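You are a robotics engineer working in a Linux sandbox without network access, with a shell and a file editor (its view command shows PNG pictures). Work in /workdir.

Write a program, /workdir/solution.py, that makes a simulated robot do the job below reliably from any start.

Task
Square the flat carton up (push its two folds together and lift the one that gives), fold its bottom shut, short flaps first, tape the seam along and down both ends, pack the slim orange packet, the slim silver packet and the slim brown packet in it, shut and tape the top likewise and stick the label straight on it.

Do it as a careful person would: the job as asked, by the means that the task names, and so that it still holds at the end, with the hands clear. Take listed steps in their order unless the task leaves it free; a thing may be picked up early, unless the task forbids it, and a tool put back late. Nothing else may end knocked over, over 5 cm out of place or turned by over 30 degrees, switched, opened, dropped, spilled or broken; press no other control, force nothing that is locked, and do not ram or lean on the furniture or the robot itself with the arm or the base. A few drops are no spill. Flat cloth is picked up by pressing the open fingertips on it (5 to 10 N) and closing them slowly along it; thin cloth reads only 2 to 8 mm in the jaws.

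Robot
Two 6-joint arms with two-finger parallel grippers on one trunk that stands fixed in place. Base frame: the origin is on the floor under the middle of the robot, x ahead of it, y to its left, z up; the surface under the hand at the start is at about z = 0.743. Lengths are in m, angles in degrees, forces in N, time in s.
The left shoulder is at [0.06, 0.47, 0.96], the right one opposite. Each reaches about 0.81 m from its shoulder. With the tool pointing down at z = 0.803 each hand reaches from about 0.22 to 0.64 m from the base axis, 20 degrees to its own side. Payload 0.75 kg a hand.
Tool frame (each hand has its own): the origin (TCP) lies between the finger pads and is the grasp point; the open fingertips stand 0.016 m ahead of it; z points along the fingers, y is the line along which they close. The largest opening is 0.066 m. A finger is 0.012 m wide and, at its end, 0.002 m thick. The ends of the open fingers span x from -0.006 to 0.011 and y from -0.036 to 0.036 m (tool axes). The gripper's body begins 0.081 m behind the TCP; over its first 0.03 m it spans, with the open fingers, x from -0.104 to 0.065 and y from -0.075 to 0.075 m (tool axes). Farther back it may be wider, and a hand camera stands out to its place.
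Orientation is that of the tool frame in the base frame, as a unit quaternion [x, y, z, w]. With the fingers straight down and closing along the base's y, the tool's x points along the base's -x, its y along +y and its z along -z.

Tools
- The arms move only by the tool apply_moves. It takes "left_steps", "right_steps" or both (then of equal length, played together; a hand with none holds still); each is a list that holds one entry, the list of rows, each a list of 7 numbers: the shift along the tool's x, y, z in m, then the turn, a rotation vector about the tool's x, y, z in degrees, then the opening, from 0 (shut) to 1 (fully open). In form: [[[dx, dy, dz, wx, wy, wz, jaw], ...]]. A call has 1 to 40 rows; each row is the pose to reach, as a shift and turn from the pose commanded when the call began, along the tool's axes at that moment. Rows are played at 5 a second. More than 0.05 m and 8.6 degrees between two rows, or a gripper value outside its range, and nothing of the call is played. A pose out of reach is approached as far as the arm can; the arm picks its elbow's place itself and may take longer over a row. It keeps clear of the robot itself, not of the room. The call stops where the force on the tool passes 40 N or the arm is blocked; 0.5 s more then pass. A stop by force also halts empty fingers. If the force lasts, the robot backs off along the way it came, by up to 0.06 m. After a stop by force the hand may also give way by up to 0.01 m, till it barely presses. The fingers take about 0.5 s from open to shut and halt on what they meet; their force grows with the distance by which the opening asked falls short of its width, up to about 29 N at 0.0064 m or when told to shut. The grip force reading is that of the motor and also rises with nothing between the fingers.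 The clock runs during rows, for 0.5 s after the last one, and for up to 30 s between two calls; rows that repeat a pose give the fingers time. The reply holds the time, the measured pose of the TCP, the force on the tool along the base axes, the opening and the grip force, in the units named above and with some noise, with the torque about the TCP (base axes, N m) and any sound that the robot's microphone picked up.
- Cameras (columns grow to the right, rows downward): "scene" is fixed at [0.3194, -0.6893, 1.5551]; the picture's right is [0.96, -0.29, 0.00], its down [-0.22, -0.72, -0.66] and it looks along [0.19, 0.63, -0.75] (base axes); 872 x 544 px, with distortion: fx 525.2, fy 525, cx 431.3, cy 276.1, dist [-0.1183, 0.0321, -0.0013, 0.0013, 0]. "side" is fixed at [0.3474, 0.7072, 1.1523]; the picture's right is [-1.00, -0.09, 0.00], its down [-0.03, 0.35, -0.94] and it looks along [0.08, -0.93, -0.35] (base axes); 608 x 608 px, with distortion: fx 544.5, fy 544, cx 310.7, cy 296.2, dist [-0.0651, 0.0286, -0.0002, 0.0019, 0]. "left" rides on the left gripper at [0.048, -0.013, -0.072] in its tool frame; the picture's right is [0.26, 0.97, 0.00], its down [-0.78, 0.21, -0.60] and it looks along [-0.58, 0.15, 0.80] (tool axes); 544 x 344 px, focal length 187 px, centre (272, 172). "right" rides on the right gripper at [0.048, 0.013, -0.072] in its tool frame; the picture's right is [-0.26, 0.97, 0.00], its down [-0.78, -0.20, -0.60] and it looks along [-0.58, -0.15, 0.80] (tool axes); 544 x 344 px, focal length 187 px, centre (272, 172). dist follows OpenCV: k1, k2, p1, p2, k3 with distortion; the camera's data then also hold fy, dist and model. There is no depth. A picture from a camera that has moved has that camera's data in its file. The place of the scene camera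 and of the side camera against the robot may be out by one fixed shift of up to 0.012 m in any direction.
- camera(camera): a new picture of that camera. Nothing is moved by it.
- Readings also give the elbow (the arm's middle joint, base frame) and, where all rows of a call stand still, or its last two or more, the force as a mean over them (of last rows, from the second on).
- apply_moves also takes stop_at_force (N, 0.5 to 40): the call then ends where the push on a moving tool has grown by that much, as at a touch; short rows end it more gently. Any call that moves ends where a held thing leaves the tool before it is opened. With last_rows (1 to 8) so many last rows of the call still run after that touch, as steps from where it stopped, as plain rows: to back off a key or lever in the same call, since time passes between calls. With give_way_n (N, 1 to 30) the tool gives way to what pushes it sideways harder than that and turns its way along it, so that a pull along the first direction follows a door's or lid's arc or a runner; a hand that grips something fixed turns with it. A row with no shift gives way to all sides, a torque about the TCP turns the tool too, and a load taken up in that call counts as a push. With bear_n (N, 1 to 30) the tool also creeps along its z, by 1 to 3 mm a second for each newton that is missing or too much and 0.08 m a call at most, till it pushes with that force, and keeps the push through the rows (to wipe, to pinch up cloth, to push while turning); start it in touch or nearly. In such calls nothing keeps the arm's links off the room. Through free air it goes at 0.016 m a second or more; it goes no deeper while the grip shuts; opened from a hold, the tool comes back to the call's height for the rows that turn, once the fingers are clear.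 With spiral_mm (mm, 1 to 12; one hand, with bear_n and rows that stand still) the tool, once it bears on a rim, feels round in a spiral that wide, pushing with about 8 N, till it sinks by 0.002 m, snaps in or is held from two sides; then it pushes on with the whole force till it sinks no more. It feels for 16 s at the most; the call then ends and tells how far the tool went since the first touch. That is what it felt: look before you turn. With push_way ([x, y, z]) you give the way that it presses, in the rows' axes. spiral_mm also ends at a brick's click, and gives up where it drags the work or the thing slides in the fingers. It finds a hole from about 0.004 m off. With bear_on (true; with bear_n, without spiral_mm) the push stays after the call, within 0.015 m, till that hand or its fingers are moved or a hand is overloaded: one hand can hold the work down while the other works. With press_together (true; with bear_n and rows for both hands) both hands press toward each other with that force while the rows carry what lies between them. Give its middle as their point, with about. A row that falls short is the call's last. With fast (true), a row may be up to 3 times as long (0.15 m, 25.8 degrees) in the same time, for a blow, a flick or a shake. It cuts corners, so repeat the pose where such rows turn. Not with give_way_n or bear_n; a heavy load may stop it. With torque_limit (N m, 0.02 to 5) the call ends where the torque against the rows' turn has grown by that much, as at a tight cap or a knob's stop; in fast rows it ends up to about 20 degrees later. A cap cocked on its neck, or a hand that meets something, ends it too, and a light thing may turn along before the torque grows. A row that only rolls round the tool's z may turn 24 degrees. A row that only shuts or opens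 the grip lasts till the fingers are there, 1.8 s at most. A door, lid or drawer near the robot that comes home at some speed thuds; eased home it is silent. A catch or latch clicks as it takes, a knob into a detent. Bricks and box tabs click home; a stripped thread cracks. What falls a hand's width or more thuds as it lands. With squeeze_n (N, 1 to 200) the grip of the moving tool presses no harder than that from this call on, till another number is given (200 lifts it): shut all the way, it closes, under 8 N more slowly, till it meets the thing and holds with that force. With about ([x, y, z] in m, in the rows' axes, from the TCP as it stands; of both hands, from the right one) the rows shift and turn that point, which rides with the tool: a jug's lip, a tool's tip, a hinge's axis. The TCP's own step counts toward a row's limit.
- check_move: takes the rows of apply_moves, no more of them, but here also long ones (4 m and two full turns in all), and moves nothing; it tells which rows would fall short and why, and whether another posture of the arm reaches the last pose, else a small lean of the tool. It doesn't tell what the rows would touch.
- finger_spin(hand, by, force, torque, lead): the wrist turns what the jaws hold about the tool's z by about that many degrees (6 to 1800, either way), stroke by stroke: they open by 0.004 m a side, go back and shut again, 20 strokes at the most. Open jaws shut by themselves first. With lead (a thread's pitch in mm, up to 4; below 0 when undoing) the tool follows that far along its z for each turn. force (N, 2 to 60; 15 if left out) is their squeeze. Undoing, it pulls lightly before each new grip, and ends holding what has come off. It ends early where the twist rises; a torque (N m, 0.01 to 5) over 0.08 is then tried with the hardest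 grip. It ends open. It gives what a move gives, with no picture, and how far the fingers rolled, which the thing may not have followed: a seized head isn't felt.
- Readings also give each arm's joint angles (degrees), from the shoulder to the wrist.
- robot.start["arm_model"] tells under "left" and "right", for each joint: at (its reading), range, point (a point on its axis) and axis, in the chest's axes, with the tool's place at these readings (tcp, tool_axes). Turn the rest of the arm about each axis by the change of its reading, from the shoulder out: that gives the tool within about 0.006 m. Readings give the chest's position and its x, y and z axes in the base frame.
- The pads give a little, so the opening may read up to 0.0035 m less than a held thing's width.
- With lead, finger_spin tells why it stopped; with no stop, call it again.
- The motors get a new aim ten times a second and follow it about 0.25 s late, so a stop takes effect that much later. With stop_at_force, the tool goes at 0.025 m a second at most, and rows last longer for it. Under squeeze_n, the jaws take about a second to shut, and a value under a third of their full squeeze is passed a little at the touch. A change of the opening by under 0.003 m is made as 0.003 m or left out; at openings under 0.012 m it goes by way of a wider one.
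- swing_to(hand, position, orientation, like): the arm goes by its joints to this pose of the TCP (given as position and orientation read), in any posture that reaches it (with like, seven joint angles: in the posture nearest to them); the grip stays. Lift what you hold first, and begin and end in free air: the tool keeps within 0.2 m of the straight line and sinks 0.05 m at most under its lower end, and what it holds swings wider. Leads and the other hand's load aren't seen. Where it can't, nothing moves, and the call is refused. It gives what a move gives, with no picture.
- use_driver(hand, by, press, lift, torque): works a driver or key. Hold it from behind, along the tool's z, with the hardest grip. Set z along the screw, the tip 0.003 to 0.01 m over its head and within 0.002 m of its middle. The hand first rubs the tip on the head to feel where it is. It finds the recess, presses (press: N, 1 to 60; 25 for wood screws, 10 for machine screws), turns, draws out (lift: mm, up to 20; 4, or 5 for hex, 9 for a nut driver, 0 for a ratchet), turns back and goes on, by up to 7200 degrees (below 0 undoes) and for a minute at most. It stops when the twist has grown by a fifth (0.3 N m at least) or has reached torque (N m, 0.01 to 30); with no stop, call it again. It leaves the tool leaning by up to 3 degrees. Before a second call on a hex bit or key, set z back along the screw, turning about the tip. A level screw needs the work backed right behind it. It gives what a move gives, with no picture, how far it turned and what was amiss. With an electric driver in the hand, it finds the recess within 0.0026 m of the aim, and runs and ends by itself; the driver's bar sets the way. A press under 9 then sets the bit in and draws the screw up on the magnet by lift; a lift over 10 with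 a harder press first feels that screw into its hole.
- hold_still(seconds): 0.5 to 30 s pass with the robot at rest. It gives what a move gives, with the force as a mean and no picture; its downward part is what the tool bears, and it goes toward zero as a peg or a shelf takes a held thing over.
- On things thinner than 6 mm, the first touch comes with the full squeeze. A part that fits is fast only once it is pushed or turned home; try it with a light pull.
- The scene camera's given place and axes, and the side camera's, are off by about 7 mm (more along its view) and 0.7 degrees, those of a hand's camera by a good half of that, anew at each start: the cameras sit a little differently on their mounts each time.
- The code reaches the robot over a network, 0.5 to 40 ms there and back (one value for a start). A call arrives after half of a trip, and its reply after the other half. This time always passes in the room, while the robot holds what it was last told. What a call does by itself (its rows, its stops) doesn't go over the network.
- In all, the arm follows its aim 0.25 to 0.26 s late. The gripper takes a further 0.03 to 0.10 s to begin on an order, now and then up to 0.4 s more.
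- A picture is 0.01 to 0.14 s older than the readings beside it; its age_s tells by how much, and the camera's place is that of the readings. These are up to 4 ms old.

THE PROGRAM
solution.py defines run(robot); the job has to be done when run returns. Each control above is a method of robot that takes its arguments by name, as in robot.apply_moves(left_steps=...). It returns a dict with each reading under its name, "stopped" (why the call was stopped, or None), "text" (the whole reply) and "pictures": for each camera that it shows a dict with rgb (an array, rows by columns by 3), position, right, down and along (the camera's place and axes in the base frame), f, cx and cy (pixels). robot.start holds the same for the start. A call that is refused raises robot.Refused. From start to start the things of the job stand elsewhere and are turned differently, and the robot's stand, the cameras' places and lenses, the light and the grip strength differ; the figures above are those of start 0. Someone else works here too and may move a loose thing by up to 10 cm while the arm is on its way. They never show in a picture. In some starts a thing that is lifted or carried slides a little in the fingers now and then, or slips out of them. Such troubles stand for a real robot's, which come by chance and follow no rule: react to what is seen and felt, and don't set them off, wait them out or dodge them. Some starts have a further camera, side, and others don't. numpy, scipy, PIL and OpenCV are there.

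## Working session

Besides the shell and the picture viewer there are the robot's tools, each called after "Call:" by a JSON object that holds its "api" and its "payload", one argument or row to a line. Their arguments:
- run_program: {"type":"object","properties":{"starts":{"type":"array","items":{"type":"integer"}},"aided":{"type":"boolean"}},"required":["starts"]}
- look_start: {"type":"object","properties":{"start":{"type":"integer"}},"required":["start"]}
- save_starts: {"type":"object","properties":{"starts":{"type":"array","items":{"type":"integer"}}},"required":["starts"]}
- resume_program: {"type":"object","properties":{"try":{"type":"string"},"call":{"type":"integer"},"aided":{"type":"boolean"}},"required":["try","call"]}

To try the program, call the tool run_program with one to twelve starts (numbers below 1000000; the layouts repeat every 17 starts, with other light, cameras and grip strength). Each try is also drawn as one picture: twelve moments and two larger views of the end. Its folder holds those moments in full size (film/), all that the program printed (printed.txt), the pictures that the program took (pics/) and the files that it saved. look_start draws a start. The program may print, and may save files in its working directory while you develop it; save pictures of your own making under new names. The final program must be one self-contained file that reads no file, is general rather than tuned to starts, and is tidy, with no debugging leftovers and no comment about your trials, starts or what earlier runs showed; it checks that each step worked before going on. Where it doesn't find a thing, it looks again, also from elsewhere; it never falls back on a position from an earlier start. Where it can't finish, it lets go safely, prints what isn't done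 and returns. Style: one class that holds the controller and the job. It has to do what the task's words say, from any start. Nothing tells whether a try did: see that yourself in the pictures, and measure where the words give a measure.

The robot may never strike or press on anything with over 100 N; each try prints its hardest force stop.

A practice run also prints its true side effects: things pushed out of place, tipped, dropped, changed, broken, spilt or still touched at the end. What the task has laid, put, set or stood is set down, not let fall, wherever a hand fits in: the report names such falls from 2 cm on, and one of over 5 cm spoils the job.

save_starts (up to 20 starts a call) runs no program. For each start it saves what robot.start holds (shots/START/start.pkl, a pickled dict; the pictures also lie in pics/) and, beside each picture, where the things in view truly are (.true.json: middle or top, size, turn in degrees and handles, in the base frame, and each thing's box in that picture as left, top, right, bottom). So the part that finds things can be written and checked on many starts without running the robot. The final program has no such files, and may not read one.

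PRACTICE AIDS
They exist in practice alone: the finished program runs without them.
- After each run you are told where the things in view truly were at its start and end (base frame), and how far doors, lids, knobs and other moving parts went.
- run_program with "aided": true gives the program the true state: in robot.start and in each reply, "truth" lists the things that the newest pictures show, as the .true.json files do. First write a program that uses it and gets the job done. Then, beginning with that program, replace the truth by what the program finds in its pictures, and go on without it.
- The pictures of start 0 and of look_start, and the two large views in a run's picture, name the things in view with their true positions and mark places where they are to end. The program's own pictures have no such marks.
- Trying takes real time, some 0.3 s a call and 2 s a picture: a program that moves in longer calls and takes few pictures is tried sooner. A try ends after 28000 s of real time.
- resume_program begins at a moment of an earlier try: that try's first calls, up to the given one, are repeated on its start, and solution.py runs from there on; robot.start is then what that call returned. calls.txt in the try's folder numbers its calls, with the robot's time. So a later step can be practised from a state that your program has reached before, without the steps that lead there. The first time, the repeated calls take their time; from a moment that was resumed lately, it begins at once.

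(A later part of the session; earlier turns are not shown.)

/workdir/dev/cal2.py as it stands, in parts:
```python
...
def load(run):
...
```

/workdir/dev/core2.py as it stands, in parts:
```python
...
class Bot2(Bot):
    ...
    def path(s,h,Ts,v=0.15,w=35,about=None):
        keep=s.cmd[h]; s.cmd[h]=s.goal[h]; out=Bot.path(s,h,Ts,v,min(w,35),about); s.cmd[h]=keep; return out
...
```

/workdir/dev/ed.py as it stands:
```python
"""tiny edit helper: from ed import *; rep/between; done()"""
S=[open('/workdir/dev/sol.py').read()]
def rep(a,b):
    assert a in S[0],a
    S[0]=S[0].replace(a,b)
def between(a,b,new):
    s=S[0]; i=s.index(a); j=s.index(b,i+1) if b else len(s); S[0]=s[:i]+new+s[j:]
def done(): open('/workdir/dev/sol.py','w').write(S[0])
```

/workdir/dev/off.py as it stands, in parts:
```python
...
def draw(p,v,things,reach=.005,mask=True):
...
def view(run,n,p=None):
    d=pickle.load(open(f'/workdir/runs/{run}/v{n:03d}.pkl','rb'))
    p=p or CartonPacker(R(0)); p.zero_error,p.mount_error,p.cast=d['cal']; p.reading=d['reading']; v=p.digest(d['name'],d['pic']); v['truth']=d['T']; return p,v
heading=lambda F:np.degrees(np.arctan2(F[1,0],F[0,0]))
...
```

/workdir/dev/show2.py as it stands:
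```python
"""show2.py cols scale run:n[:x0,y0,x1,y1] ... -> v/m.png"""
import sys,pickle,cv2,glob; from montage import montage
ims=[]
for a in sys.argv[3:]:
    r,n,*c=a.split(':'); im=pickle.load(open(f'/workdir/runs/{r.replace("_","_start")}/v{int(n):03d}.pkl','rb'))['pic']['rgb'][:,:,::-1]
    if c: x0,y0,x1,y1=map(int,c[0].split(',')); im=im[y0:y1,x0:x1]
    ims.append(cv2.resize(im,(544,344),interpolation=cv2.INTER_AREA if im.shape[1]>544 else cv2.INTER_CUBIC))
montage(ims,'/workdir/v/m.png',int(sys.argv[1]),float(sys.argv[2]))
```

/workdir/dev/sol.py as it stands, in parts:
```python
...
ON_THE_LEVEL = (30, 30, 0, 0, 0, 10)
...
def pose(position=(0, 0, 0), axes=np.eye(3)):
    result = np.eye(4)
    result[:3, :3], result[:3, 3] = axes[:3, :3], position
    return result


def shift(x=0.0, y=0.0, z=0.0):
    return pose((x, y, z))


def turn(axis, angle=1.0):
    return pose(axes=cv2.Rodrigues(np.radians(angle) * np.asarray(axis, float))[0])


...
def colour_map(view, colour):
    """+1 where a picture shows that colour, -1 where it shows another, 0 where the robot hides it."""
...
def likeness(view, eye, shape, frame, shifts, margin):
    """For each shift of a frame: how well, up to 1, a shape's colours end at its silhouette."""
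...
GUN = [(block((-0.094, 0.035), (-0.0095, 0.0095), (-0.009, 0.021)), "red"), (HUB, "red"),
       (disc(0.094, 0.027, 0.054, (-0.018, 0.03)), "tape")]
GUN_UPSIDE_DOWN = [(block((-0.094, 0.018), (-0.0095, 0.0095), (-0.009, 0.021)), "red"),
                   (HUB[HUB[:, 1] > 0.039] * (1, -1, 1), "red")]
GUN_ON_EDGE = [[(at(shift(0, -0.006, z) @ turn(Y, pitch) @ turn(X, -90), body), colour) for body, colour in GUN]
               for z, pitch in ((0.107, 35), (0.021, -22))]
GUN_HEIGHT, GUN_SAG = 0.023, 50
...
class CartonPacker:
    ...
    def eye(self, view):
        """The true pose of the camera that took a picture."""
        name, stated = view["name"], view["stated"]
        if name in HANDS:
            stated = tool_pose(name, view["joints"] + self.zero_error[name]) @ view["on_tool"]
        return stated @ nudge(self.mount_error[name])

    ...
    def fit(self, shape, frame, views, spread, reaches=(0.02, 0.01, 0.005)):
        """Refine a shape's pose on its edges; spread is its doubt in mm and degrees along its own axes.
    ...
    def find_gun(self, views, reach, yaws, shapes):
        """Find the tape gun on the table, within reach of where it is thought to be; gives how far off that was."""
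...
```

```bash
cd /workdir/dev; sed -n 1148,1322p sol.py
```

```text
        self.flaps_up = 0

    # ------------------------------------------------------------ the tape

    def find_gun(self, views, reach, yaws, shapes):
        """Find the tape gun on the table, within reach of where it is thought to be; gives how far off that was."""
        known, shifts = self.gun, np.arange(-reach, reach, 0.01)
        frame, score, self.gun_shape = max(((*self.search(shape[:2], known, views, shifts, shifts, yaws, 0.01), shape)
                                            for shape in shapes), key=lambda found: found[1])
        frame, support = self.fit(self.gun_shape, frame, views, ON_THE_LEVEL, (0.01, 0.005, 0.003))
        self.require(score > 0.06 and support > 22, "the tape gun isn't in sight")
        self.lay_gun(frame)
        return gap(known, frame)[0]

    def lay_gun(self, frame):
        self.gun = frame
        self.obstacles["tape roll"] = (frame @ shift(0.094, 0.027), np.array([0.05, 0.05, 0.035]))

    def measure_hold(self, droop=0.025):
        """See how the gun hangs in the fingers; its roller may hang lower than it should by so much."""
        if self.room:
            return
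        self.require(self.width("right") > 0.012, "the tape gun slipped from the fingers")
        views, gun = self.look(*HANDS, "scene"), self.tool("right") @ inverse(self.hold)
        gun, support = max((self.fit(GUN, gun @ turn(Y, sag), views, (10, 1, 6, 2, 12, 3), (0.012, 0.006, 0.003))
                            for sag in (0, -8, 8, -18)), key=lambda found: found[1])
        self.hold = inverse(gun) @ self.tool("right")
        self.require(support > 20 and at(inverse(self.hold), ROLLER)[0] > 0.133 - droop, "the tape gun hangs amiss")

    @staticmethod
    def gun_hold(x, roll, lean, spin):
        """The tool in the gun's frame, at a point of its handle."""
        return shift(x) @ turn(X, roll) @ aim((sin(lean), 0, -cos(lean)), cos(spin) * X)

    def grasp_gun(self, x, roll, lean, spin):
        self.hold, self.jaw["right"] = self.gun_hold(x, roll, lean, spin), 0.8
        looking = self.gun_hold(x, roll, lean if spin else max(lean, 25), spin)
        self.travel(right=shift(z=0.14) @ self.gun @ looking @ shift(z=-0.04))
        self.require(self.room or self.find_gun(self.look("right", "scene"), 0.12, range(-30, 31, 6),
                                                [self.gun_shape]) < 0.025, "the tape gun was moved")
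        self.move(right=[shift(z=0.04) @ self.gun @ self.hold, self.gun @ self.hold])
        self.settle("right")
        self.grip("right", 0)
        self.require(0.015 < self.width("right") < 0.035, "the fingers missed the gun's handle")
        del self.obstacles["tape roll"]
        if self.gun_home is None:
            self.gun_home = self.gun

    def slide_gun(self, goal, grip):
        """Take the gun by its handle and slide it over the table."""
        x, roll, lean, spin = grip["right"]
        self.grasp_gun(x, roll, lean, spin)
        self.move(speed=0.08, right=[blend(self.gun, goal, share) @ self.gun_hold(x, roll * (1 - share), lean, spin)
                                     for share in np.linspace(0, 1, 9)])
        self.lay_gun(goal)
        self.let_go("right")

    def turn_gun_over(self, grip):
        """Lift the gun by its handle's end till it hangs, and lay it down on its other face, nose first."""
        x, roll, lean, spin = grip["right"]
        self.grasp_gun(x, roll, lean, spin)
        place = self.gun_ready[:3, 3] + 0.31 * Z
        self.move(right=[shift(z=0.05) @ self.goal("right"), pose(place, self.gun) @ self.gun_hold(0, 0, 0, spin)])
        self.travel(right=pose(place, self.gun_ready) @ self.gun_hold(0, 0, 0, spin + 180))
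        arc = [(0.18, 0.29), *((0.2 - 0.31 * sin(angle), 0.275 * cos(angle) - 0.023) for angle in range(10, 86, 15))]
        self.move(speed=0.08, right=[shift(z=z) @ self.gun_ready @ self.gun_hold(x, 0, 35, spin + 180) for x, z in arc])
        self.let_go("right")

    def nudge_gun(self, lean):
        """With the fingertips on its roll, draw a lying gun toward free room, or tip a standing one that way."""
        body = at(self.gun, self.gun_shape[-1][0])
        start = np.append(body[:, :2].mean(axis=0), body[:, 2].max() + 0.003)
        way, force, self.jaw["right"] = (at(self.gun_ready, (0.06, 0, 0)) - start) * (1, 1, 0), 10, 0.6
        if start[2] > self.table + 0.08:
            side = self.gun[:3, 1] * np.sign(self.gun[:3, 1] @ way - 0.06)
            start, way, force, self.jaw["right"] = start + 0.005 * side - 0.003 * Z, 0.09 * side - 0.015 * Z, 6, 0.0
        ahead = unit((start - SHOULDER["right"]) * (1, 1, 0))
        first, last = (tip_at(pose(point), 0 * Z, aim(sin(angle) * ahead - cos(angle) * Z, -ahead))
                       for point, angle in ((start, lean["right"]), (start + way, 10 + lean["right"] / 3)))
        self.travel(right=shift(z=0.1) @ first)
        self.move(speed=0.06, right=first)
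        self.press(right=-force * Z)
        self.move(speed=0.06, about=FINGERTIP, right=last)
        self.rise(0.25, ["right"])

    def bring_gun(self, goal):
        """Look for the gun and see to it that it lies at a goal, the right way up; in stages, if need be."""
        for _ in range(5):
            self.gun = pose((0.52, -0.38, self.table + GUN_HEIGHT))
            self.find_gun(self.view_table("right"), 0.35, range(0, 360, 6), [GUN, GUN_UPSIDE_DOWN, *GUN_ON_EDGE])
            plans = []
            if self.gun_shape is GUN:
                if np.all(np.less(gap(self.gun, goal), (0.02, 10))):
                    return
                plans.append((self.slide_gun, GUN_GRIPS, goal))
            if self.gun_shape is GUN_UPSIDE_DOWN:
                plans.append((self.turn_gun_over, [grip for grip in GUN_GRIPS if grip[0] < 0]))
            if plans and np.any(np.greater(gap(self.gun, self.gun_ready), (0.05, 25))):
                halfway = pose(self.gun_ready[:3, 3], blend(self.gun, self.gun_ready, 0.5))
                plans.append((self.slide_gun, GUN_GRIPS, halfway))
            rooms = [min(self.rehearse(*plan)[1], 0.5) for plan in plans]
            best = np.argmax([*rooms, -0.15])
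            self.perform(*[*plans, (self.nudge_gun, (10, 20, 30, 40, 50))][best])
            if self.gun_shape is GUN and best == 0:
                return
        raise RuntimeError("the tape gun won't come to its place")

    def take_gun(self):
        """Lift the gun level: the hand leans so far that the handle's end lies against it."""
        self.grasp_gun(0, 0, 35, 0)
        self.hold, self.push["right"] = self.gun_hold(0, 0, GUN_SAG, 0), 3 * Z
        self.lift("right", *(shift(z=height) @ self.gun @ self.hold for height in (0.03, 0.28)))
        self.measure_hold()

    def gun_at(self, x, z, pitch):
        """The tool pose that has the gun's roller at a point in the seam's plane."""
        return self.top() @ pose((x, 0, z), aim(-Y, (cos(pitch), 0, -sin(pitch)))) @ pose(-ROLLER) @ self.hold

    def roll(self, *stations):
        """Lead the roller through stations: x, z, the gun's pitch, and the push along x and z."""
        for x, z, pitch, ahead, up in stations:
            self.push["right"] = (3 + up) * Z + ahead * self.box[:3, 0]
            self.move(speed=0.08, about=at(inverse(self.hold), ROLLER), right=[self.gun_at(x, z, pitch)] * 3)

    def tape_seam(self, pitch):
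        """Run one strip up the far wall, along the seam and down the near wall, and cut it."""
        low = pitch["right"]
        self.travel(right=shift(-0.03, -0.17, 0.02) @ self.gun_at(0.17, 0, 80))
        self.move(right=shift(y=-0.09) @ self.gun_at(0.17, 0, 80))
        self.roll((0.16, -0.055, 80, 0, 0))
        self.measure_hold()
        self.roll((0.135, -0.055, 80, 0, 0), (0.113, -0.055, 80, -6, 0), (0.115, -0.008, 80, -6, 0),
                  (0.128, -0.002, 80, 0, 0), (0.13, 0.018, 80, 0, 1), (0.112, 0.02, 80, 0, 0))
        self.measure_hold(0.15)
        self.roll((0.115, 0.014, 80, 0, -6), (0.06, 0.014, 80, 0, -6))
        self.push["left"] = 0 * Z
        self.move(left=[self.seam_tip("left", 0.035, 0.02, 0, 35, 1)] * 4)
        self.jaw["left"] = 0.0
        self.move(left=self.seam_tip("left", 0.065, 0.02, 32, 22))
        self.push["left"] = -10 * Z
        self.move(left=[self.seam_tip("left", 0.065, 0.002, 32, 22)] * 4)
        self.roll((-0.1, 0.014, 50, 0, -7), (-0.12, 0.014, 45, 0, -7), (-0.13, 0.016, 30, 0, 0),
                  (-0.143, 0.01, low + 3, 0, 0))
        self.measure_hold(0.15)
        self.roll((-0.142, -0.006, low, 0, 0), (-0.133, -0.006, low, 4, 0),
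                  *((-0.127, z, low, 7, 0) for z in (-0.006, -0.02, -0.04)))
        self.roll(*((-0.118, -0.025, tilt, 7, 0) for tilt in (32, 42, 52)), (-0.23, -0.02, 50, 0, 0))
        self.travel(right=shift(0, -0.16, 0.08) @ self.goal("right"))

    def tape_marks(self, top, views, contrast):
        """For points up the near wall, along the seam and down the far wall: whether a view shows tape there."""
        depths = np.arange(-0.042, -0.002, 0.006)
        marks = []
        for points, normal in ((block((-HALF_LENGTH,), (0,), depths), -X),
                               (block(np.linspace(-0.114, 0.114, 39), (0,), (0.002,)), Z),
                               (block((HALF_LENGTH,), (0,), depths[::-1]), X)):
            marks.append(np.zeros(len(points), bool))
            for view, side in itertools.product(views, (-Y, Y)):
                eye, rows = self.eye(view), at(top, [points + 0.01 * side, points + 0.042 * side])
                on, beside = sample(view["tint"], project(view, eye, rows)).sum(axis=2)
                facing = unit(at(inverse(top), eye[:3, 3]) - points) @ normal > 0.2
                marks[-1] |= facing & (beside > 0.4) & (on > beside + contrast)
        return np.hstack(marks)

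    def is_taped(self):
        """Look at the seam from its sides and from beyond both its ends; gives whether the tape has no gap."""
        self.view_box()
        views, top = self.look(*HANDS, "scene"), self.top()
        for hand, side in SIDE.items():
            views += self.look_from(hand, at(top, (-side * 0.195, side * 0.11, 0.08)), at(top, (-side * 0.1, 0, -0.02)))
        marks = self.tape_marks(top, views + self.look("scene"), 0.08)
        return np.all(marks[:-1] | marks[1:])

    # ------------------------------------------------------------ the packets
```

View /workdir/runs/113_start122/film.png

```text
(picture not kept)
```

```bash
cd /workdir/dev; sed -n 170,345p sol.py; cat off.py; grep -c LONGEST_LEAD sol.py
```

```text
    return np.vstack([np.linspace([*a, r_a], [*b, r_b], 10) for a, r_a, b, r_b in rods])


# ---------------------------------------------------------------- pictures

def project(view, eye, points):
    """Pixel places of points; those behind the camera land far outside the picture."""
    local = at(inverse(eye), points)
    depth = np.maximum(local[..., 2], 1e-3)
    x, y = local[..., 0] / depth, local[..., 1] / depth
    k1, k2, p1, p2, k3 = view["dist"]
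    r2 = np.minimum(x * x + y * y, 2.0)
    gain = 1 + r2 * (k1 + r2 * (k2 + r2 * k3))
    bent = [x * gain + 2 * p1 * x * y + p2 * (r2 + 2 * x * x), y * gain + 2 * p2 * x * y + p1 * (r2 + 2 * y * y)]
    return np.stack(bent, axis=-1) * view["focus"] + view["centre"] + 1e5 * (local[..., 2:] < 1e-3)


def sample(image, pixels):
    """Bilinear values at a two-dimensional array of pixel places; 0 outside."""
    return cv2.remap(image, np.clip(pixels - 0.5, -9, 9999).astype(np.float32), None, cv2.INTER_LINEAR)


def outline(corners, eye, spacing=0.008):
    """Points along the silhouette of a convex body seen from eye, with their edges' and outward ways."""
    rays = corners - eye
    toward = np.clip(eye, corners.min(axis=0), corners.max(axis=0)) - eye + 1e-6
    flat = rays @ aim(toward, (0.3, 0.5, 0.8))[:3, :3]
    ring = corners[cv2.convexHull((flat[:, :2] / flat[:, 2:]).astype(np.float32), returnPoints=False)[:, 0]]
    points, along = [], []
    for start, end in zip(ring, np.roll(ring, 1, axis=0)):
        count = max(1, int(np.linalg.norm(end - start) / spacing))
        points += [start + (end - start) * (k + 0.5) / count for k in range(count)]
        along += [unit(end - start)] * count
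    points, along = np.array(points), np.array(along)
    out = unit(np.cross(along, points - eye))
    return points, along, out * np.sign(np.sum(out * (points - corners.mean(axis=0)), axis=1))[:, None]


def filled(mask):
    """A mask with each of its patches grown to its convex hull, over any highlight within."""
    result = np.zeros(mask.shape, np.uint8)
    for contour in cv2.findContours(mask.astype(np.uint8), cv2.RETR_EXTERNAL, cv2.CHAIN_APPROX_SIMPLE)[0]:
        cv2.fillConvexPoly(result, cv2.convexHull(contour), 1)
    return result > 0


def colour_map(view, colour):
    """+1 where a picture shows that colour, -1 where it shows another, 0 where the robot hides it."""
    if colour not in view:
        red, yellow, light = view["tint"][..., 0], view["tint"][..., 1], view["rgb"][..., 0]
        foil, warmth = (red > 0.33 + yellow / 5) & (yellow > 0.35 * red), red + yellow - view["table tint"]
        bright = light > min(232, 1.22 * view["table light"])
        tests = {
            "board": lambda: (yellow > 0.22) & (red > 0.12) & (red < np.minimum(yellow + 0.03, 0.35 + yellow / 4)),
            "tape": lambda: (red < 0.58) & np.where(bright, yellow > red + 0.24, (yellow > 0.56) & (red > 0.3)),
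            "red": lambda: (red > np.where(bright, 0.25, 0.45)) & (yellow < 0.3 * red),
            "orange": lambda: filled(foil & ((yellow > np.minimum(red + 0.1, 0.8)) | (light > view["table light"]))),
            "brown": lambda: foil & (yellow < np.minimum(red + 0.1, 0.8)),
            "silver": lambda: (warmth > 0.035) & (warmth < 0.2) & (light > 60) & ~view["robot"],
            "white": lambda: (warmth > 0.035) & (warmth < 0.25) & (light > 130),
            "pale": lambda: (warmth < 0.42) & ~view["robot"],
        }
        glare = bright & ((warmth < 0.2) | (light > 232))
        view[colour] = np.select([tests[colour](), glare, view["robot"]], np.float32([1, GLARE.get(colour, -1), 0]),
                                 np.float32(-1))
    return view[colour]


def likeness(view, eye, shape, frame, shifts, margin):
    """For each shift of a frame: how well, up to 1, a shape's colours end at its silhouette."""
    scores = []
    for corners, colour in shape:
        points, _, out = outline(corners, at(inverse(frame), eye[:3, 3]), 0.006 + margin)
        inside, outside = (sample(colour_map(view, colour), project(view, eye, shifts[:, None] + ring))
                           for ring in at(frame, [points - margin * out, points + margin * out]))
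        scores.append(inside - np.maximum(outside, 0))
    return np.maximum(np.hstack(scores).mean(axis=1), -0.1)


def edge_matches(view, eye, shape, frame, reach):
    """Pair silhouette points of a shape with the colour edges found within reach of them.

    Gives the points in the shape's frame, the edges' pixels, and their outward normals.
    """
    found = []
    for corners, colour in shape:
        points, along, out = outline(corners, at(inverse(frame), eye[:3, 3]))
        pixels, ahead, beside = (project(view, eye, at(frame, points + 0.001 * way)) for way in (0, along, out))
        normals = unit((ahead - pixels)[:, ::-1] * (1, -1))
        scale = np.sum((beside - pixels) * normals, axis=1) * 1000
        normals *= np.sign(scale)[:, None]
        limit = np.clip(reach * np.abs(scale), 2.5, 50)[:, None]
        steps = np.arange(-np.ceil(limit.max()) - 4, np.ceil(limit.max()) + 4.1, 0.5)
        probes = pixels[:, None] + steps[:, None] * normals[:, None]
        member, rgb = sample(colour_map(view, colour), probes), sample(view["rgb"], probes)
        contrast = np.linalg.norm(rgb[:, 6:-10] - rgb[:, 10:-6], axis=2)
        border = (member[:, 4:-12] > 0) & (member[:, 13:-3] < -0.5) & (member[:, 16:] < -0.5)
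        steps = steps[8:-8]
        score = contrast * border * (np.abs(steps) < limit) * (1 - 0.4 * np.abs(steps) / limit)
        best = np.clip(score.argmax(axis=1), 1, len(steps) - 2)
        rows = np.arange(len(best))
        before, peak, after = (contrast[rows, best + k] for k in (-1, 0, 1))
        offset = steps[best] + 0.25 * np.clip((after - before) / np.maximum(2 * peak - before - after, 1e-3), -1, 1)
        good = score[rows, best] > 8
        found.append((points[good], (pixels + offset[:, None] * normals)[good], normals[good]))
    return [np.vstack(column) for column in zip(*found)]


def misfit(view, eye, frame, matches):
    points, pixels, normals = matches
    return np.sum((project(view, eye, at(frame, points)) - pixels) * normals, axis=1)


# ---------------------------------------------------------------- shapes: lists of (convex body, colour)

TABLE_TOP = block(np.arange(0.34, 0.7, 0.02), np.arange(-0.2, 0.3, 0.02), (0.74,))

# The flat carton's frame lies under the middle of its lowest long wall, x toward the fold that gives.
FLAT_SHEET = [(block((-0.118, 0.288), (-RIM, RIM), (0.01,)), "board")]
FLAT_FLAPS = [(np.array([(x, side * y, z) for x, z in ends for y in (0.06, rim)]), "board") for side in (-1, 1)
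              for ends, rim in ((((-0.117, 0.0065), (0.04, 0.0114)), 0.1333),
                                (((0.06, 0.0125), (0.287, 0.0125)), 0.1363))]


def lying_tube(skew):
    """The carton on its side, its end walls at this angle to the table."""
    lean, height = 0.173 * cos(skew), 0.003 + 0.173 * sin(skew)
    ends = np.array([-HALF_LENGTH, HALF_LENGTH])
    return [(np.vstack([block(ends, (-RIM, RIM), (0,)), block(ends + lean, (-RIM, RIM), (height,))]), "board")]


def standing_box(below, flaps_up):
    """The carton on end, with all four upper flaps standing, only the two long ones, or none."""
    ends = (-HALF_LENGTH, HALF_LENGTH)
    shape = [(block(ends, (-HALF_WIDTH, HALF_WIDTH), (-below, RIM if flaps_up == 4 else HINGE)), "board")]
    if flaps_up == 2:
        shape += [(block(ends, (side * HALF_WIDTH,), (HINGE, RIM)), "board") for side in (-1, 1)]
    return shape


def disc(x, y, radius, zs):
    return np.array([(x + radius * cos(angle), y + radius * sin(angle), z) for angle in range(0, 360, 10) for z in zs])


# The tape gun's frame lies where the fingers take its handle, x toward its nose, z up while it lies on the table.
# Its first two parts, the handle and the hub, show in any light; upside down, a plate hides most of the hub.
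# After a fall it may also stand on the rim of its roll, propped by its nose or by the heel of its handle.
HUB = disc(0.094, 0.027, 0.038, (0.031,))
GUN = [(block((-0.094, 0.035), (-0.0095, 0.0095), (-0.009, 0.021)), "red"), (HUB, "red"),
       (disc(0.094, 0.027, 0.054, (-0.018, 0.03)), "tape")]
GUN_UPSIDE_DOWN = [(block((-0.094, 0.018), (-0.0095, 0.0095), (-0.009, 0.021)), "red"),
                   (HUB[HUB[:, 1] > 0.039] * (1, -1, 1), "red")]
GUN_ON_EDGE = [[(at(shift(0, -0.006, z) @ turn(Y, pitch) @ turn(X, -90), body), colour) for body, colour in GUN]
               for z, pitch in ((0.107, 35), (0.021, -22))]
GUN_HEIGHT, GUN_SAG = 0.023, 50
ROLLER = np.array([0.1995, -0.0325, 0.006])

# A packet's frame lies under its middle, the label's in its middle with the free end toward -x.
PACKET = np.vstack([block((-0.063, 0.063), (-0.025, 0.025), (0.0115,)),
                    block((-0.054, 0.054), (-0.021, 0.021), (0.002, 0.021))])
LABEL = block((-0.057, 0.057), (-0.038, 0.038), (0,))
LABEL_HEIGHT = 0.075
LABEL_PLACE = shift(-0.025, -0.04, TAPED)


class CartonPacker:
    """The controller for the two soft arms and the cameras, and the job that they do."""

    def __init__(self, robot):
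        self.robot = robot
        self.reading = robot.start
        self.fixed_cameras = [name for name in robot.start["pictures"] if name not in HANDS]
        self.zero_error = {hand: np.zeros(6) for hand in HANDS}
        self.mount_error = {name: np.zeros(6) for name in (*HANDS, *self.fixed_cameras)}
        self.cast = {name: np.array([-0.03, 0.01]) for name in self.mount_error}
        self.jaw = {hand: 1.0 for hand in HANDS}
"""offline helpers for sol.py on old (core2) pictures"""
import sys,glob,json,pickle,time; sys.path.insert(0,'/workdir/dev')
import tools; from fit_cam import flat_truth; from montage import montage
from sol import *
np.set_printoptions(precision=3,suppress=True,linewidth=200)
class R:
    def __init__(s,n): s.start=pickle.load(open(f'/workdir/shots/{n}/start.pkl','rb'))
def truth(n):
    T={}
    for f in glob.glob(f'/workdir/shots/{n}/pics/*.true.json'):
        for t in json.load(open(f))['things']: T[t['name']]=t
    return T
def oldview(p,f):
    c=tools.load(f); p.reading={**{h+'_joint angles':np.insert(c['q'][h],2,0) for h in HANDS},**{h+'_gripper_width':c['width'][h] for h in HANDS}}
    v=p.digest(f.split('/')[-1].split('_')[1],c); v['truth']=c['truth']; return v
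def draw(p,v,things,reach=.005,mask=True):
    im=v['rgb'][:,:,::-1].astype(np.uint8).copy(); e=p.eye(v)
    if mask: im[v['robot']]=im[v['robot']]//2+np.uint8([60,0,40])
    for shape,F in things:
        for c,_ in shape:
            for u in project(v,e,at(F,outline(c,at(inverse(F),e[:3,3]),.004)[0])):
                if abs(u).max()<1e4: cv2.circle(im,tuple(u.astype(int)),0,(255,0,0),-1)
        for u in edge_matches(v,e,shape,F,reach)[1] if reach>1e-4 else []: cv2.circle(im,tuple(u.astype(int)),1,(0,255,0),-1)
    return im
def view(run,n,p=None):
    d=pickle.load(open(f'/workdir/runs/{run}/v{n:03d}.pkl','rb'))
    p=p or CartonPacker(R(0)); p.zero_error,p.mount_error,p.cast=d['cal']; p.reading=d['reading']; v=p.digest(d['name'],d['pic']); v['truth']=d['T']; return p,v
heading=lambda F:np.degrees(np.arctan2(F[1,0],F[0,0]))
def uviews(run,names,calrun,widths=(.066,.066)):
    """views of an unaided run's pictures, with the calibration of an aided run of the same start"""
    fs=sorted(glob.glob(f'/workdir/runs/{calrun}/v*.pkl'))[::-1]; on={}
    for f in fs:
        p,v=view(calrun,int(f[-7:-4]))
        if v['name'] in HANDS: on.setdefault(v['name'],v['on_tool'])
        if len(on)==2: break
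    pics={}; p.reading=dict(p.reading)
    for n in names:
        c=json.load(open(f'/workdir/runs/{run}/pics/{n}.json')); c['rgb']=cv2.imread(f'/workdir/runs/{run}/pics/{n}.png')[:,:,::-1]; pics[n]=c
    def setq(n):
        h=n.split('_')[1]; c=pics[n]
        if h in HANDS:
            T=pose(c['position'],Rotation.from_matrix(np.stack([c[k] for k in('right','down','along')],1)).as_matrix())
            p.reading[h+'_joint angles']=np.insert(arm_joints(h,T@inverse(on[h])),2,0); p.reading[h+'_gripper_width']=widths[HANDS.index(h)]
    for n in names: setq(n)
    return p,[(setq(n),p.digest(n.split('_')[1],pics[n]))[1] for n in names]
2
```

```bash
cd /workdir/dev; ls ../runs/113_start122/v3[23]*.pkl; ./py show2.py 3 1 $(for f in ../runs/113_start122/v32[3-9].pkl ../runs/113_start122/v33[0-2].pkl; do n=${f##*/v}; echo 113_122:${n%.pkl}; done); cat > /tmp/t.py <<'E'
import pickle
d=pickle.load(open('/workdir/runs/113_start122/v332.pkl','rb')); print(d['T']['red tape gun'])
E
./py /tmp/t.py; sed -n 615,750p sol.py
```

```text
../runs/113_start122/v321.pkl
../runs/113_start122/v322.pkl
../runs/113_start122/v325.pkl
../runs/113_start122/v328.pkl
../runs/113_start122/v331.pkl
../runs/113_start122/v332.pkl
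{'name': 'red tape gun', 'centre': [0.505, -0.454, 0.781], 'size': [0.307, 0.125, 0.058], 'yaw': 63.0, 'tilt': 90, 'foot_top_z': [0.701, 0.86], 'handles': [[0.463, -0.535, 0.753]]}

    def look(self, *names):
        return [self.digest(name, self.call("camera", camera=name)["pictures"][name]) for name in names]

    def look_from(self, hand, place, point):
        """Take a hand to a place, in the posture that suits it best, for a picture of a point."""
        def ease(tool):
            joints = arm_joints(hand, tool)
            return -99 if joints is None else (min(self.room_at(hand, joints), 1)
                                               - np.abs(joints - self.target[hand]).max() / 400)

        self.jaw[hand] = 1.0
        self.travel(**{hand: max((pose(place, aim(point - place, (1, 2, 0)) @ turn(Z, roll) @ turn(Y, 5))
                                  for roll in range(0, 360, 20)), key=ease)})
        self.wait(0.5)
        return self.look(hand)

    def view_table(self, hand):
        """Pictures of a hand's own part of the table."""
        aside, views = (0, 0.07, -0.05)[self.tries % 3] * SIDE[hand], []
        for x, y, ahead in LOOKOUTS[hand]:
            place = np.array([x, y + aside, self.table + 0.3])
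            views += self.look_from(hand, place, (x + ahead, y - 0.03, self.table))
        return views + self.look("scene")

    def eye(self, view):
        """The true pose of the camera that took a picture."""
        name, stated = view["name"], view["stated"]
        if name in HANDS:
            stated = tool_pose(name, view["joints"] + self.zero_error[name]) @ view["on_tool"]
        return stated @ nudge(self.mount_error[name])

    def digest(self, name, picture):
        """Turn a picture into a view: lens, place, smoothed colours, tints, and where the robot is in it."""
        rgb = cv2.GaussianBlur(picture["rgb"].astype(np.float32), (0, 0), 0.7)
        axes = Rotation.from_matrix(np.stack([picture[key] for key in ("right", "down", "along")], axis=1))
        view = {"name": name, "rgb": rgb, "stated": pose(picture["position"], axes.as_matrix()),
                "focus": np.array([picture["f"], picture.get("fy", picture["f"])]),
                "centre": np.array([picture["cx"], picture["cy"]]),
                "dist": np.array(picture.get("dist", np.zeros(5)), float),
                "tint": -np.diff(np.log(rgb + 8), axis=2) - self.cast[name]}
        if name in HANDS:
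            view["joints"] = self.joints(name)
            view["on_tool"] = inverse(tool_pose(name, view["joints"])) @ view["stated"]
        rows, columns = rgb.shape[:2]
        grid = (np.mgrid[2:columns:4, 2:rows:4].T - view["centre"]) / view["focus"]
        straight = cv2.undistortPoints(grid.reshape(-1, 1, 2), np.eye(3), view["dist"]).reshape(grid.shape)
        rays = unit(np.dstack([straight, np.ones(grid.shape[:2])]))
        balls = np.vstack([arm_balls(hand, self.joints(hand) + self.zero_error[hand], self.width(hand))
                           for hand in HANDS])
        centres = at(inverse(self.eye(view)), balls[:, :3])
        covered = (rays @ centres.T > np.sqrt(np.abs(np.sum(centres**2, axis=1) - balls[:, 3]**2))).any(axis=2)
        grey = (np.abs(view["tint"]).max(axis=2) < 0.2) & (rgb[..., 1] < 115)
        view["robot"] = grey & (cv2.resize(covered.astype(np.uint8), (columns, rows)) > 0)
        ground = project(view, self.eye(view), TABLE_TOP[None])
        tints, lights = sample(view["tint"], ground).sum(axis=2), sample(rgb, ground)[..., 0]
        bare = (np.abs(tints) < 0.06) & (lights > 90)
        view["table tint"], view["table light"] = np.median([0, *tints[bare]]), np.median([150, *lights[bare]])
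        return view

    def balance(self, views, flat):
        """Learn a camera's colour cast from the flat carton in its pictures, and take it out of them."""
        middle = at(flat, [block(np.linspace(-0.09, 0.26, 12), np.linspace(-0.1, 0.1, 8), (0.01,))])
        tints = np.vstack([sample(view["tint"], project(view, self.eye(view), middle))[0] for view in views])
        cast = np.median([BOARD_TINT, *tints[tints.sum(axis=1) > 0.22]], axis=0) - BOARD_TINT
        self.cast[views[0]["name"]] += cast
        for view in views:
            view["tint"] -= cast

    def overlook(self, corners, views, colour):
        """Take a known body out of the search for a colour."""
        for view in views:
            pixels = project(view, self.eye(view), corners)
            if np.abs(pixels).max() < 5000:
                cv2.fillConvexPoly(colour_map(view, colour), cv2.convexHull(pixels.astype(np.int32)), -0.4)

    def search(self, shape, frame, views, xs, ys, yaws, margin=0.012):
        """Try a shape at level shifts and turns from a frame; give the best place and its score, up to 1."""
        shifts = block(xs, ys, (0,))
        best = (-1.0, frame)
        for yaw in yaws:
            turned = pose(frame[:3, 3], turn(Z, yaw) @ frame)
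            scores = np.mean([likeness(view, self.eye(view), shape, turned, shifts, margin) for view in views], axis=0)
            if scores.max() > best[0]:
                best = (scores.max(), pose(shifts[scores.argmax()]) @ turned)
        return best[1], best[0]

    def pinpoint(self, shape, frame, views, reach, yaws):
        """Search for a small thing within reach of a frame and fit it to its edges."""
        shifts = np.arange(-reach, reach, 0.006)
        frame, score = self.search(shape, frame, views, shifts, shifts, yaws, 0.006)
        return self.fit(shape, frame, views, ON_THE_LEVEL, (0.01, 0.005, 0.003))[0], score

    def fit(self, shape, frame, views, spread, reaches=(0.02, 0.01, 0.005)):
        """Refine a shape's pose on its edges; spread is its doubt in mm and degrees along its own axes.

        Gives the pose and the number of edge points that agree with it.
        """
        eyes, change, spread = [self.eye(view) for view in views], np.zeros(6), np.array(spread, float)
        for reach in reaches:
            matches = [edge_matches(view, eye, shape, frame @ nudge(change * spread), reach)
                       for view, eye in zip(views, eyes)]

            def residuals(trial):
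                moved = frame @ nudge(trial * spread)
                return np.hstack([misfit(view, eye, moved, match) for view, eye, match in zip(views, eyes, matches)]
                                 + [trial / 2] * 16)

            change = least_squares(residuals, change, loss="cauchy", f_scale=200 * reach, max_nfev=15).x
        return frame @ nudge(change * spread), int(np.sum(np.abs(residuals(change)[:-96]) < 2))

    def adjust(self, flat, views):
        """Fit the errors of the arms and cameras, and the flat carton's pose, to pictures of that carton."""
        moved = np.zeros(6)
        unknowns = [(moved, (30, 30, 30, 0, 0, 10))]
        unknowns += [(self.zero_error[hand], (1.5, 1, 1, 4, 3, 4)) for hand in HANDS]
        unknowns += [(error, (4, 4, 6, 0.4, 0.4, 0.4) if name in HANDS else (9, 9, 12, 0.7, 0.7, 0.7))
                     for name, error in self.mount_error.items()]
        ends = np.cumsum([len(spread) for _, spread in unknowns])

        def residuals(trial):
            for (values, spread), part in zip(unknowns, np.split(trial, ends[:-1])):
                values[:] = part * spread
            return np.hstack([misfit(view, self.eye(view), flat @ nudge(moved), match)
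                              for view, match in zip(views, matches)] + [trial / 4] * 36)

        solution = np.zeros(ends[-1])
        for reach in (0.06, 0.04, 0.02, 0.01, 0.004):
            matches = [edge_matches(view, self.eye(view), FLAT_FLAPS, flat @ nudge(moved), reach) for view in views]
            solution = least_squares(residuals, solution, loss="cauchy", f_scale=150 * reach, max_nfev=12).x
            left_over = np.abs(residuals(solution)[:-36 * ends[-1]])
        return flat @ nudge(moved), np.mean(left_over < 1)

    # ------------------------------------------------------------ the flat carton

    def survey_poses(self, hand, middle):
```

View /workdir/v/m.png

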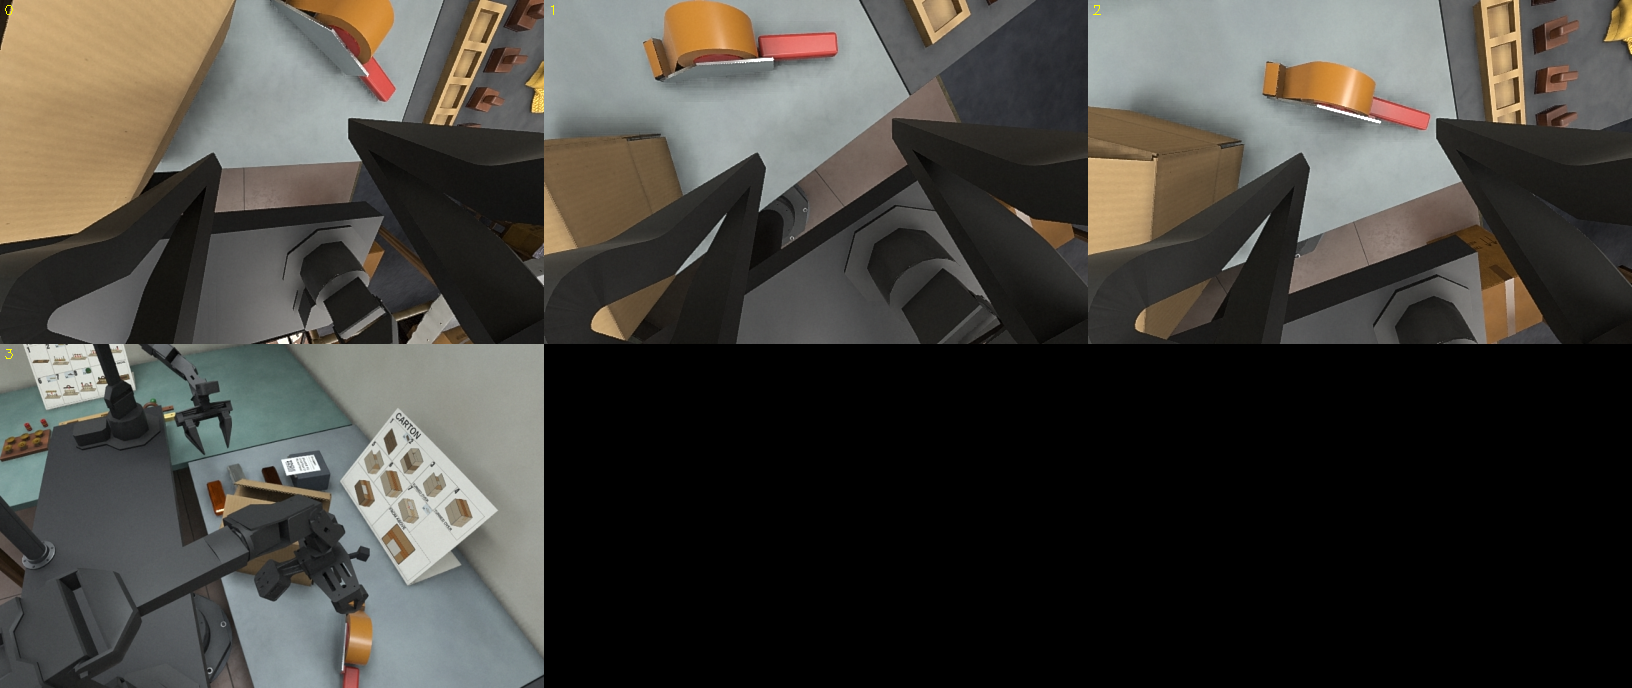

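```bash
cd /workdir/dev; cat > e_tmp.py <<'E'
from ed import *
rep("""# After a fall it may also stand on the rim of its roll, propped by its nose or by the heel of its handle.
""","""# After a fall it may also stand on edge, on any two of its roll, its nose and the heel of its handle.
""")
rep("((0.107, 35), (0.021, -22))]","((0.107, 35), (0.021, -22), (-0.002, 187))]")
done()
E
./py e_tmp.py; cat res.py ures.py; cat > /tmp/g3.py <<'E'
import sys; sys.path.insert(0,'/workdir/dev')
from off import *
run='113_start122'; st=pickle.load(open(f'/workdir/runs/{run}/state_143.pkl','rb'))
for last in (332,362,397,494):
    V=[view(run,n) for n in (last-7,last-4,last-1,last)]; p=V[0][0]; V=[v for _,v in V]; p.table=st['table']
    p.gun=pose((0.52,-0.38,p.table+GUN_HEIGHT)); sc=[]; S=p.search
    def search(*a):
        r=S(*a); sc.append(round(float(r[1]),2)); return r
    p.search=search; t=time.time()
    p.find_gun(V,.35,range(0,360,6),[GUN,GUN_UPSIDE_DOWN,*GUN_ON_EDGE]); print(last,sc,p.gun[:3,3],heading(p.gun),round(time.time()-t,1))
cv2.imwrite('/workdir/v/m.png',np.hstack([draw(p,v,[(p.gun_shape,p.gun)],mask=False) for v in V[:3]]))
E
./py /tmp/g3.py; sed -n 297,303p ../runs/113_start122/calls.txt | cut -c1-120
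```

```text
from devrun import *
def run(robot):
    s,k=resumed(robot,'082'); s.go(k)
from devrun import *
CASES=(('087_start59',230,'088_start59',5,5),('087_start56',241,'088_start56',5,5))
def run(robot):
    for run,n,cal,first,last in CASES:
        l=[l for l in open(f'/workdir/runs/{run}/calls.txt') if l.split()[0]==str(n)][0]
        if abs(float(l.split()[1])-robot.start['time_s'])<.16: break
    else: raise Exception('no case')
    ck=int([l for l in open(f'/workdir/runs/{cal}/out.txt') if l.startswith('CK')][-1].split()[1])
    s=Dev(robot,(cal,ck)); s.way_back={}; s.take_over(); s.recover(); s.tries=1; s.view_box(); s.go(first,last)
332 [0.06, 0.2, 0.22, 0.14, 0.18] [ 0.465 -0.559  0.759] 61.913333435054604 35.5
362 [0.08, 0.26, 0.25, 0.25, 0.25] [ 0.384 -0.538  0.759] 55.09530230787206 36.3
397 [0.05, 0.11, 0.24, 0.15, 0.21] [ 0.492 -0.566  0.759] 80.45518245103139 36.0
494 [0.09, 0.1, 0.08, 0.15, 0.17] [ 0.451 -0.598  0.759] -89.82566185229581 36.0
297 520.5 s apply_moves
298 521.7 s apply_moves
299 523.9 s apply_moves
300 525.2 s apply_moves
301 526.1 s apply_moves
302 527.0 s apply_moves
303 528.4 s apply_moves
```

```bash
cd /workdir/dev; cat > /tmp/g4.py <<'E'
import sys; sys.path.insert(0,'/workdir/dev')
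from off import *
run='113_start122'; st=pickle.load(open(f'/workdir/runs/{run}/state_143.pkl','rb'))
last=332
V=[view(run,n) for n in (last-7,last-4,last-1,last)]; p=V[0][0]; V=[v for _,v in V]; p.table=st['table']
t=V[-1]['truth']['red tape gun']; c=np.add(t['centre'],st['offset'])
F=pose([*c[:2],p.table+.023],turn(Z,t['yaw']+180))@shift(.0555); S=GUN_ON_EDGE[2]
F,n=p.fit(S,F,V,ON_THE_LEVEL,(.01,.005,.003)); print(F[:3,3],heading(F),n)
for v in V: print(v['name'],[round(float(likeness(v,p.eye(v),[b],F,np.zeros((1,3)),.01)[0]),2) for b in S],likeness(v,p.eye(v),S,F,np.zeros((1,3)),.01),p.cast[v['name']])
rs=lambda im:cv2.resize(im,(544,344))
top=np.hstack([rs(draw(p,v,[(S,F)],mask=False)) for v in V[1:]])
low=np.hstack([rs(np.dstack([0*v['rgb'][...,0],colour_map(v,'tape')>0,colour_map(v,'red')>0]).astype(np.uint8)*255) for v in V[1:]])
cv2.imwrite('/workdir/v/m.png',np.vstack([top,low]))
v=V[2]; print(v['tint'][75:110:6,200:290:12].round(2).reshape(6,-1)); print(v['rgb'][90,200:290:12,0],v['table light'])
E
./py /tmp/g4.py
```

```text
[ 0.489 -0.498  0.759] -116.3647519290438 177
right [0.3, -0.1, -0.1] [-0.1] [-0.051  0.002]
right [1.0, -0.1, -0.07] [-0.1] [-0.051  0.002]
right [0.7, -0.1, 0.11] [-0.1] [-0.051  0.002]
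scene [0.4, -0.1, 0.09] [-0.1] [-0.081 -0.03 ]
[[ 0.44  0.64  0.44  0.66  0.45  0.75  0.44  0.86  0.43  0.8   0.33  0.39  0.4   0.6   0.01  0.01]
 [ 0.44  0.63  0.44  0.66  0.44  0.76  0.44  0.86  0.43  0.76  0.29  0.29  0.4   0.62  0.4   0.58]
 [ 0.42  0.65  0.43  0.65  0.45  0.79  0.44  0.84  0.42  0.71  0.24  0.22  0.4   0.66  0.43  0.69]
 [ 0.44  0.64  0.44  0.67  0.45  0.78  0.44  0.85  0.41  0.65  0.2   0.2   0.43  0.73  0.38  0.48]
 [ 0.15  0.14  0.32  0.33  0.4   0.54  0.44  0.78  0.39  0.58  0.23  0.22  0.43  0.75  0.48  0.28]
 [-0.01  0.    0.    0.01  0.07  0.06  0.35  0.03  0.51  0.33  0.28  0.27  0.44  0.76  0.44  0.09]]
[132.767 167.318 185.211 204.06  216.775 254.991 213.226 180.439] 155.6792984008789
```

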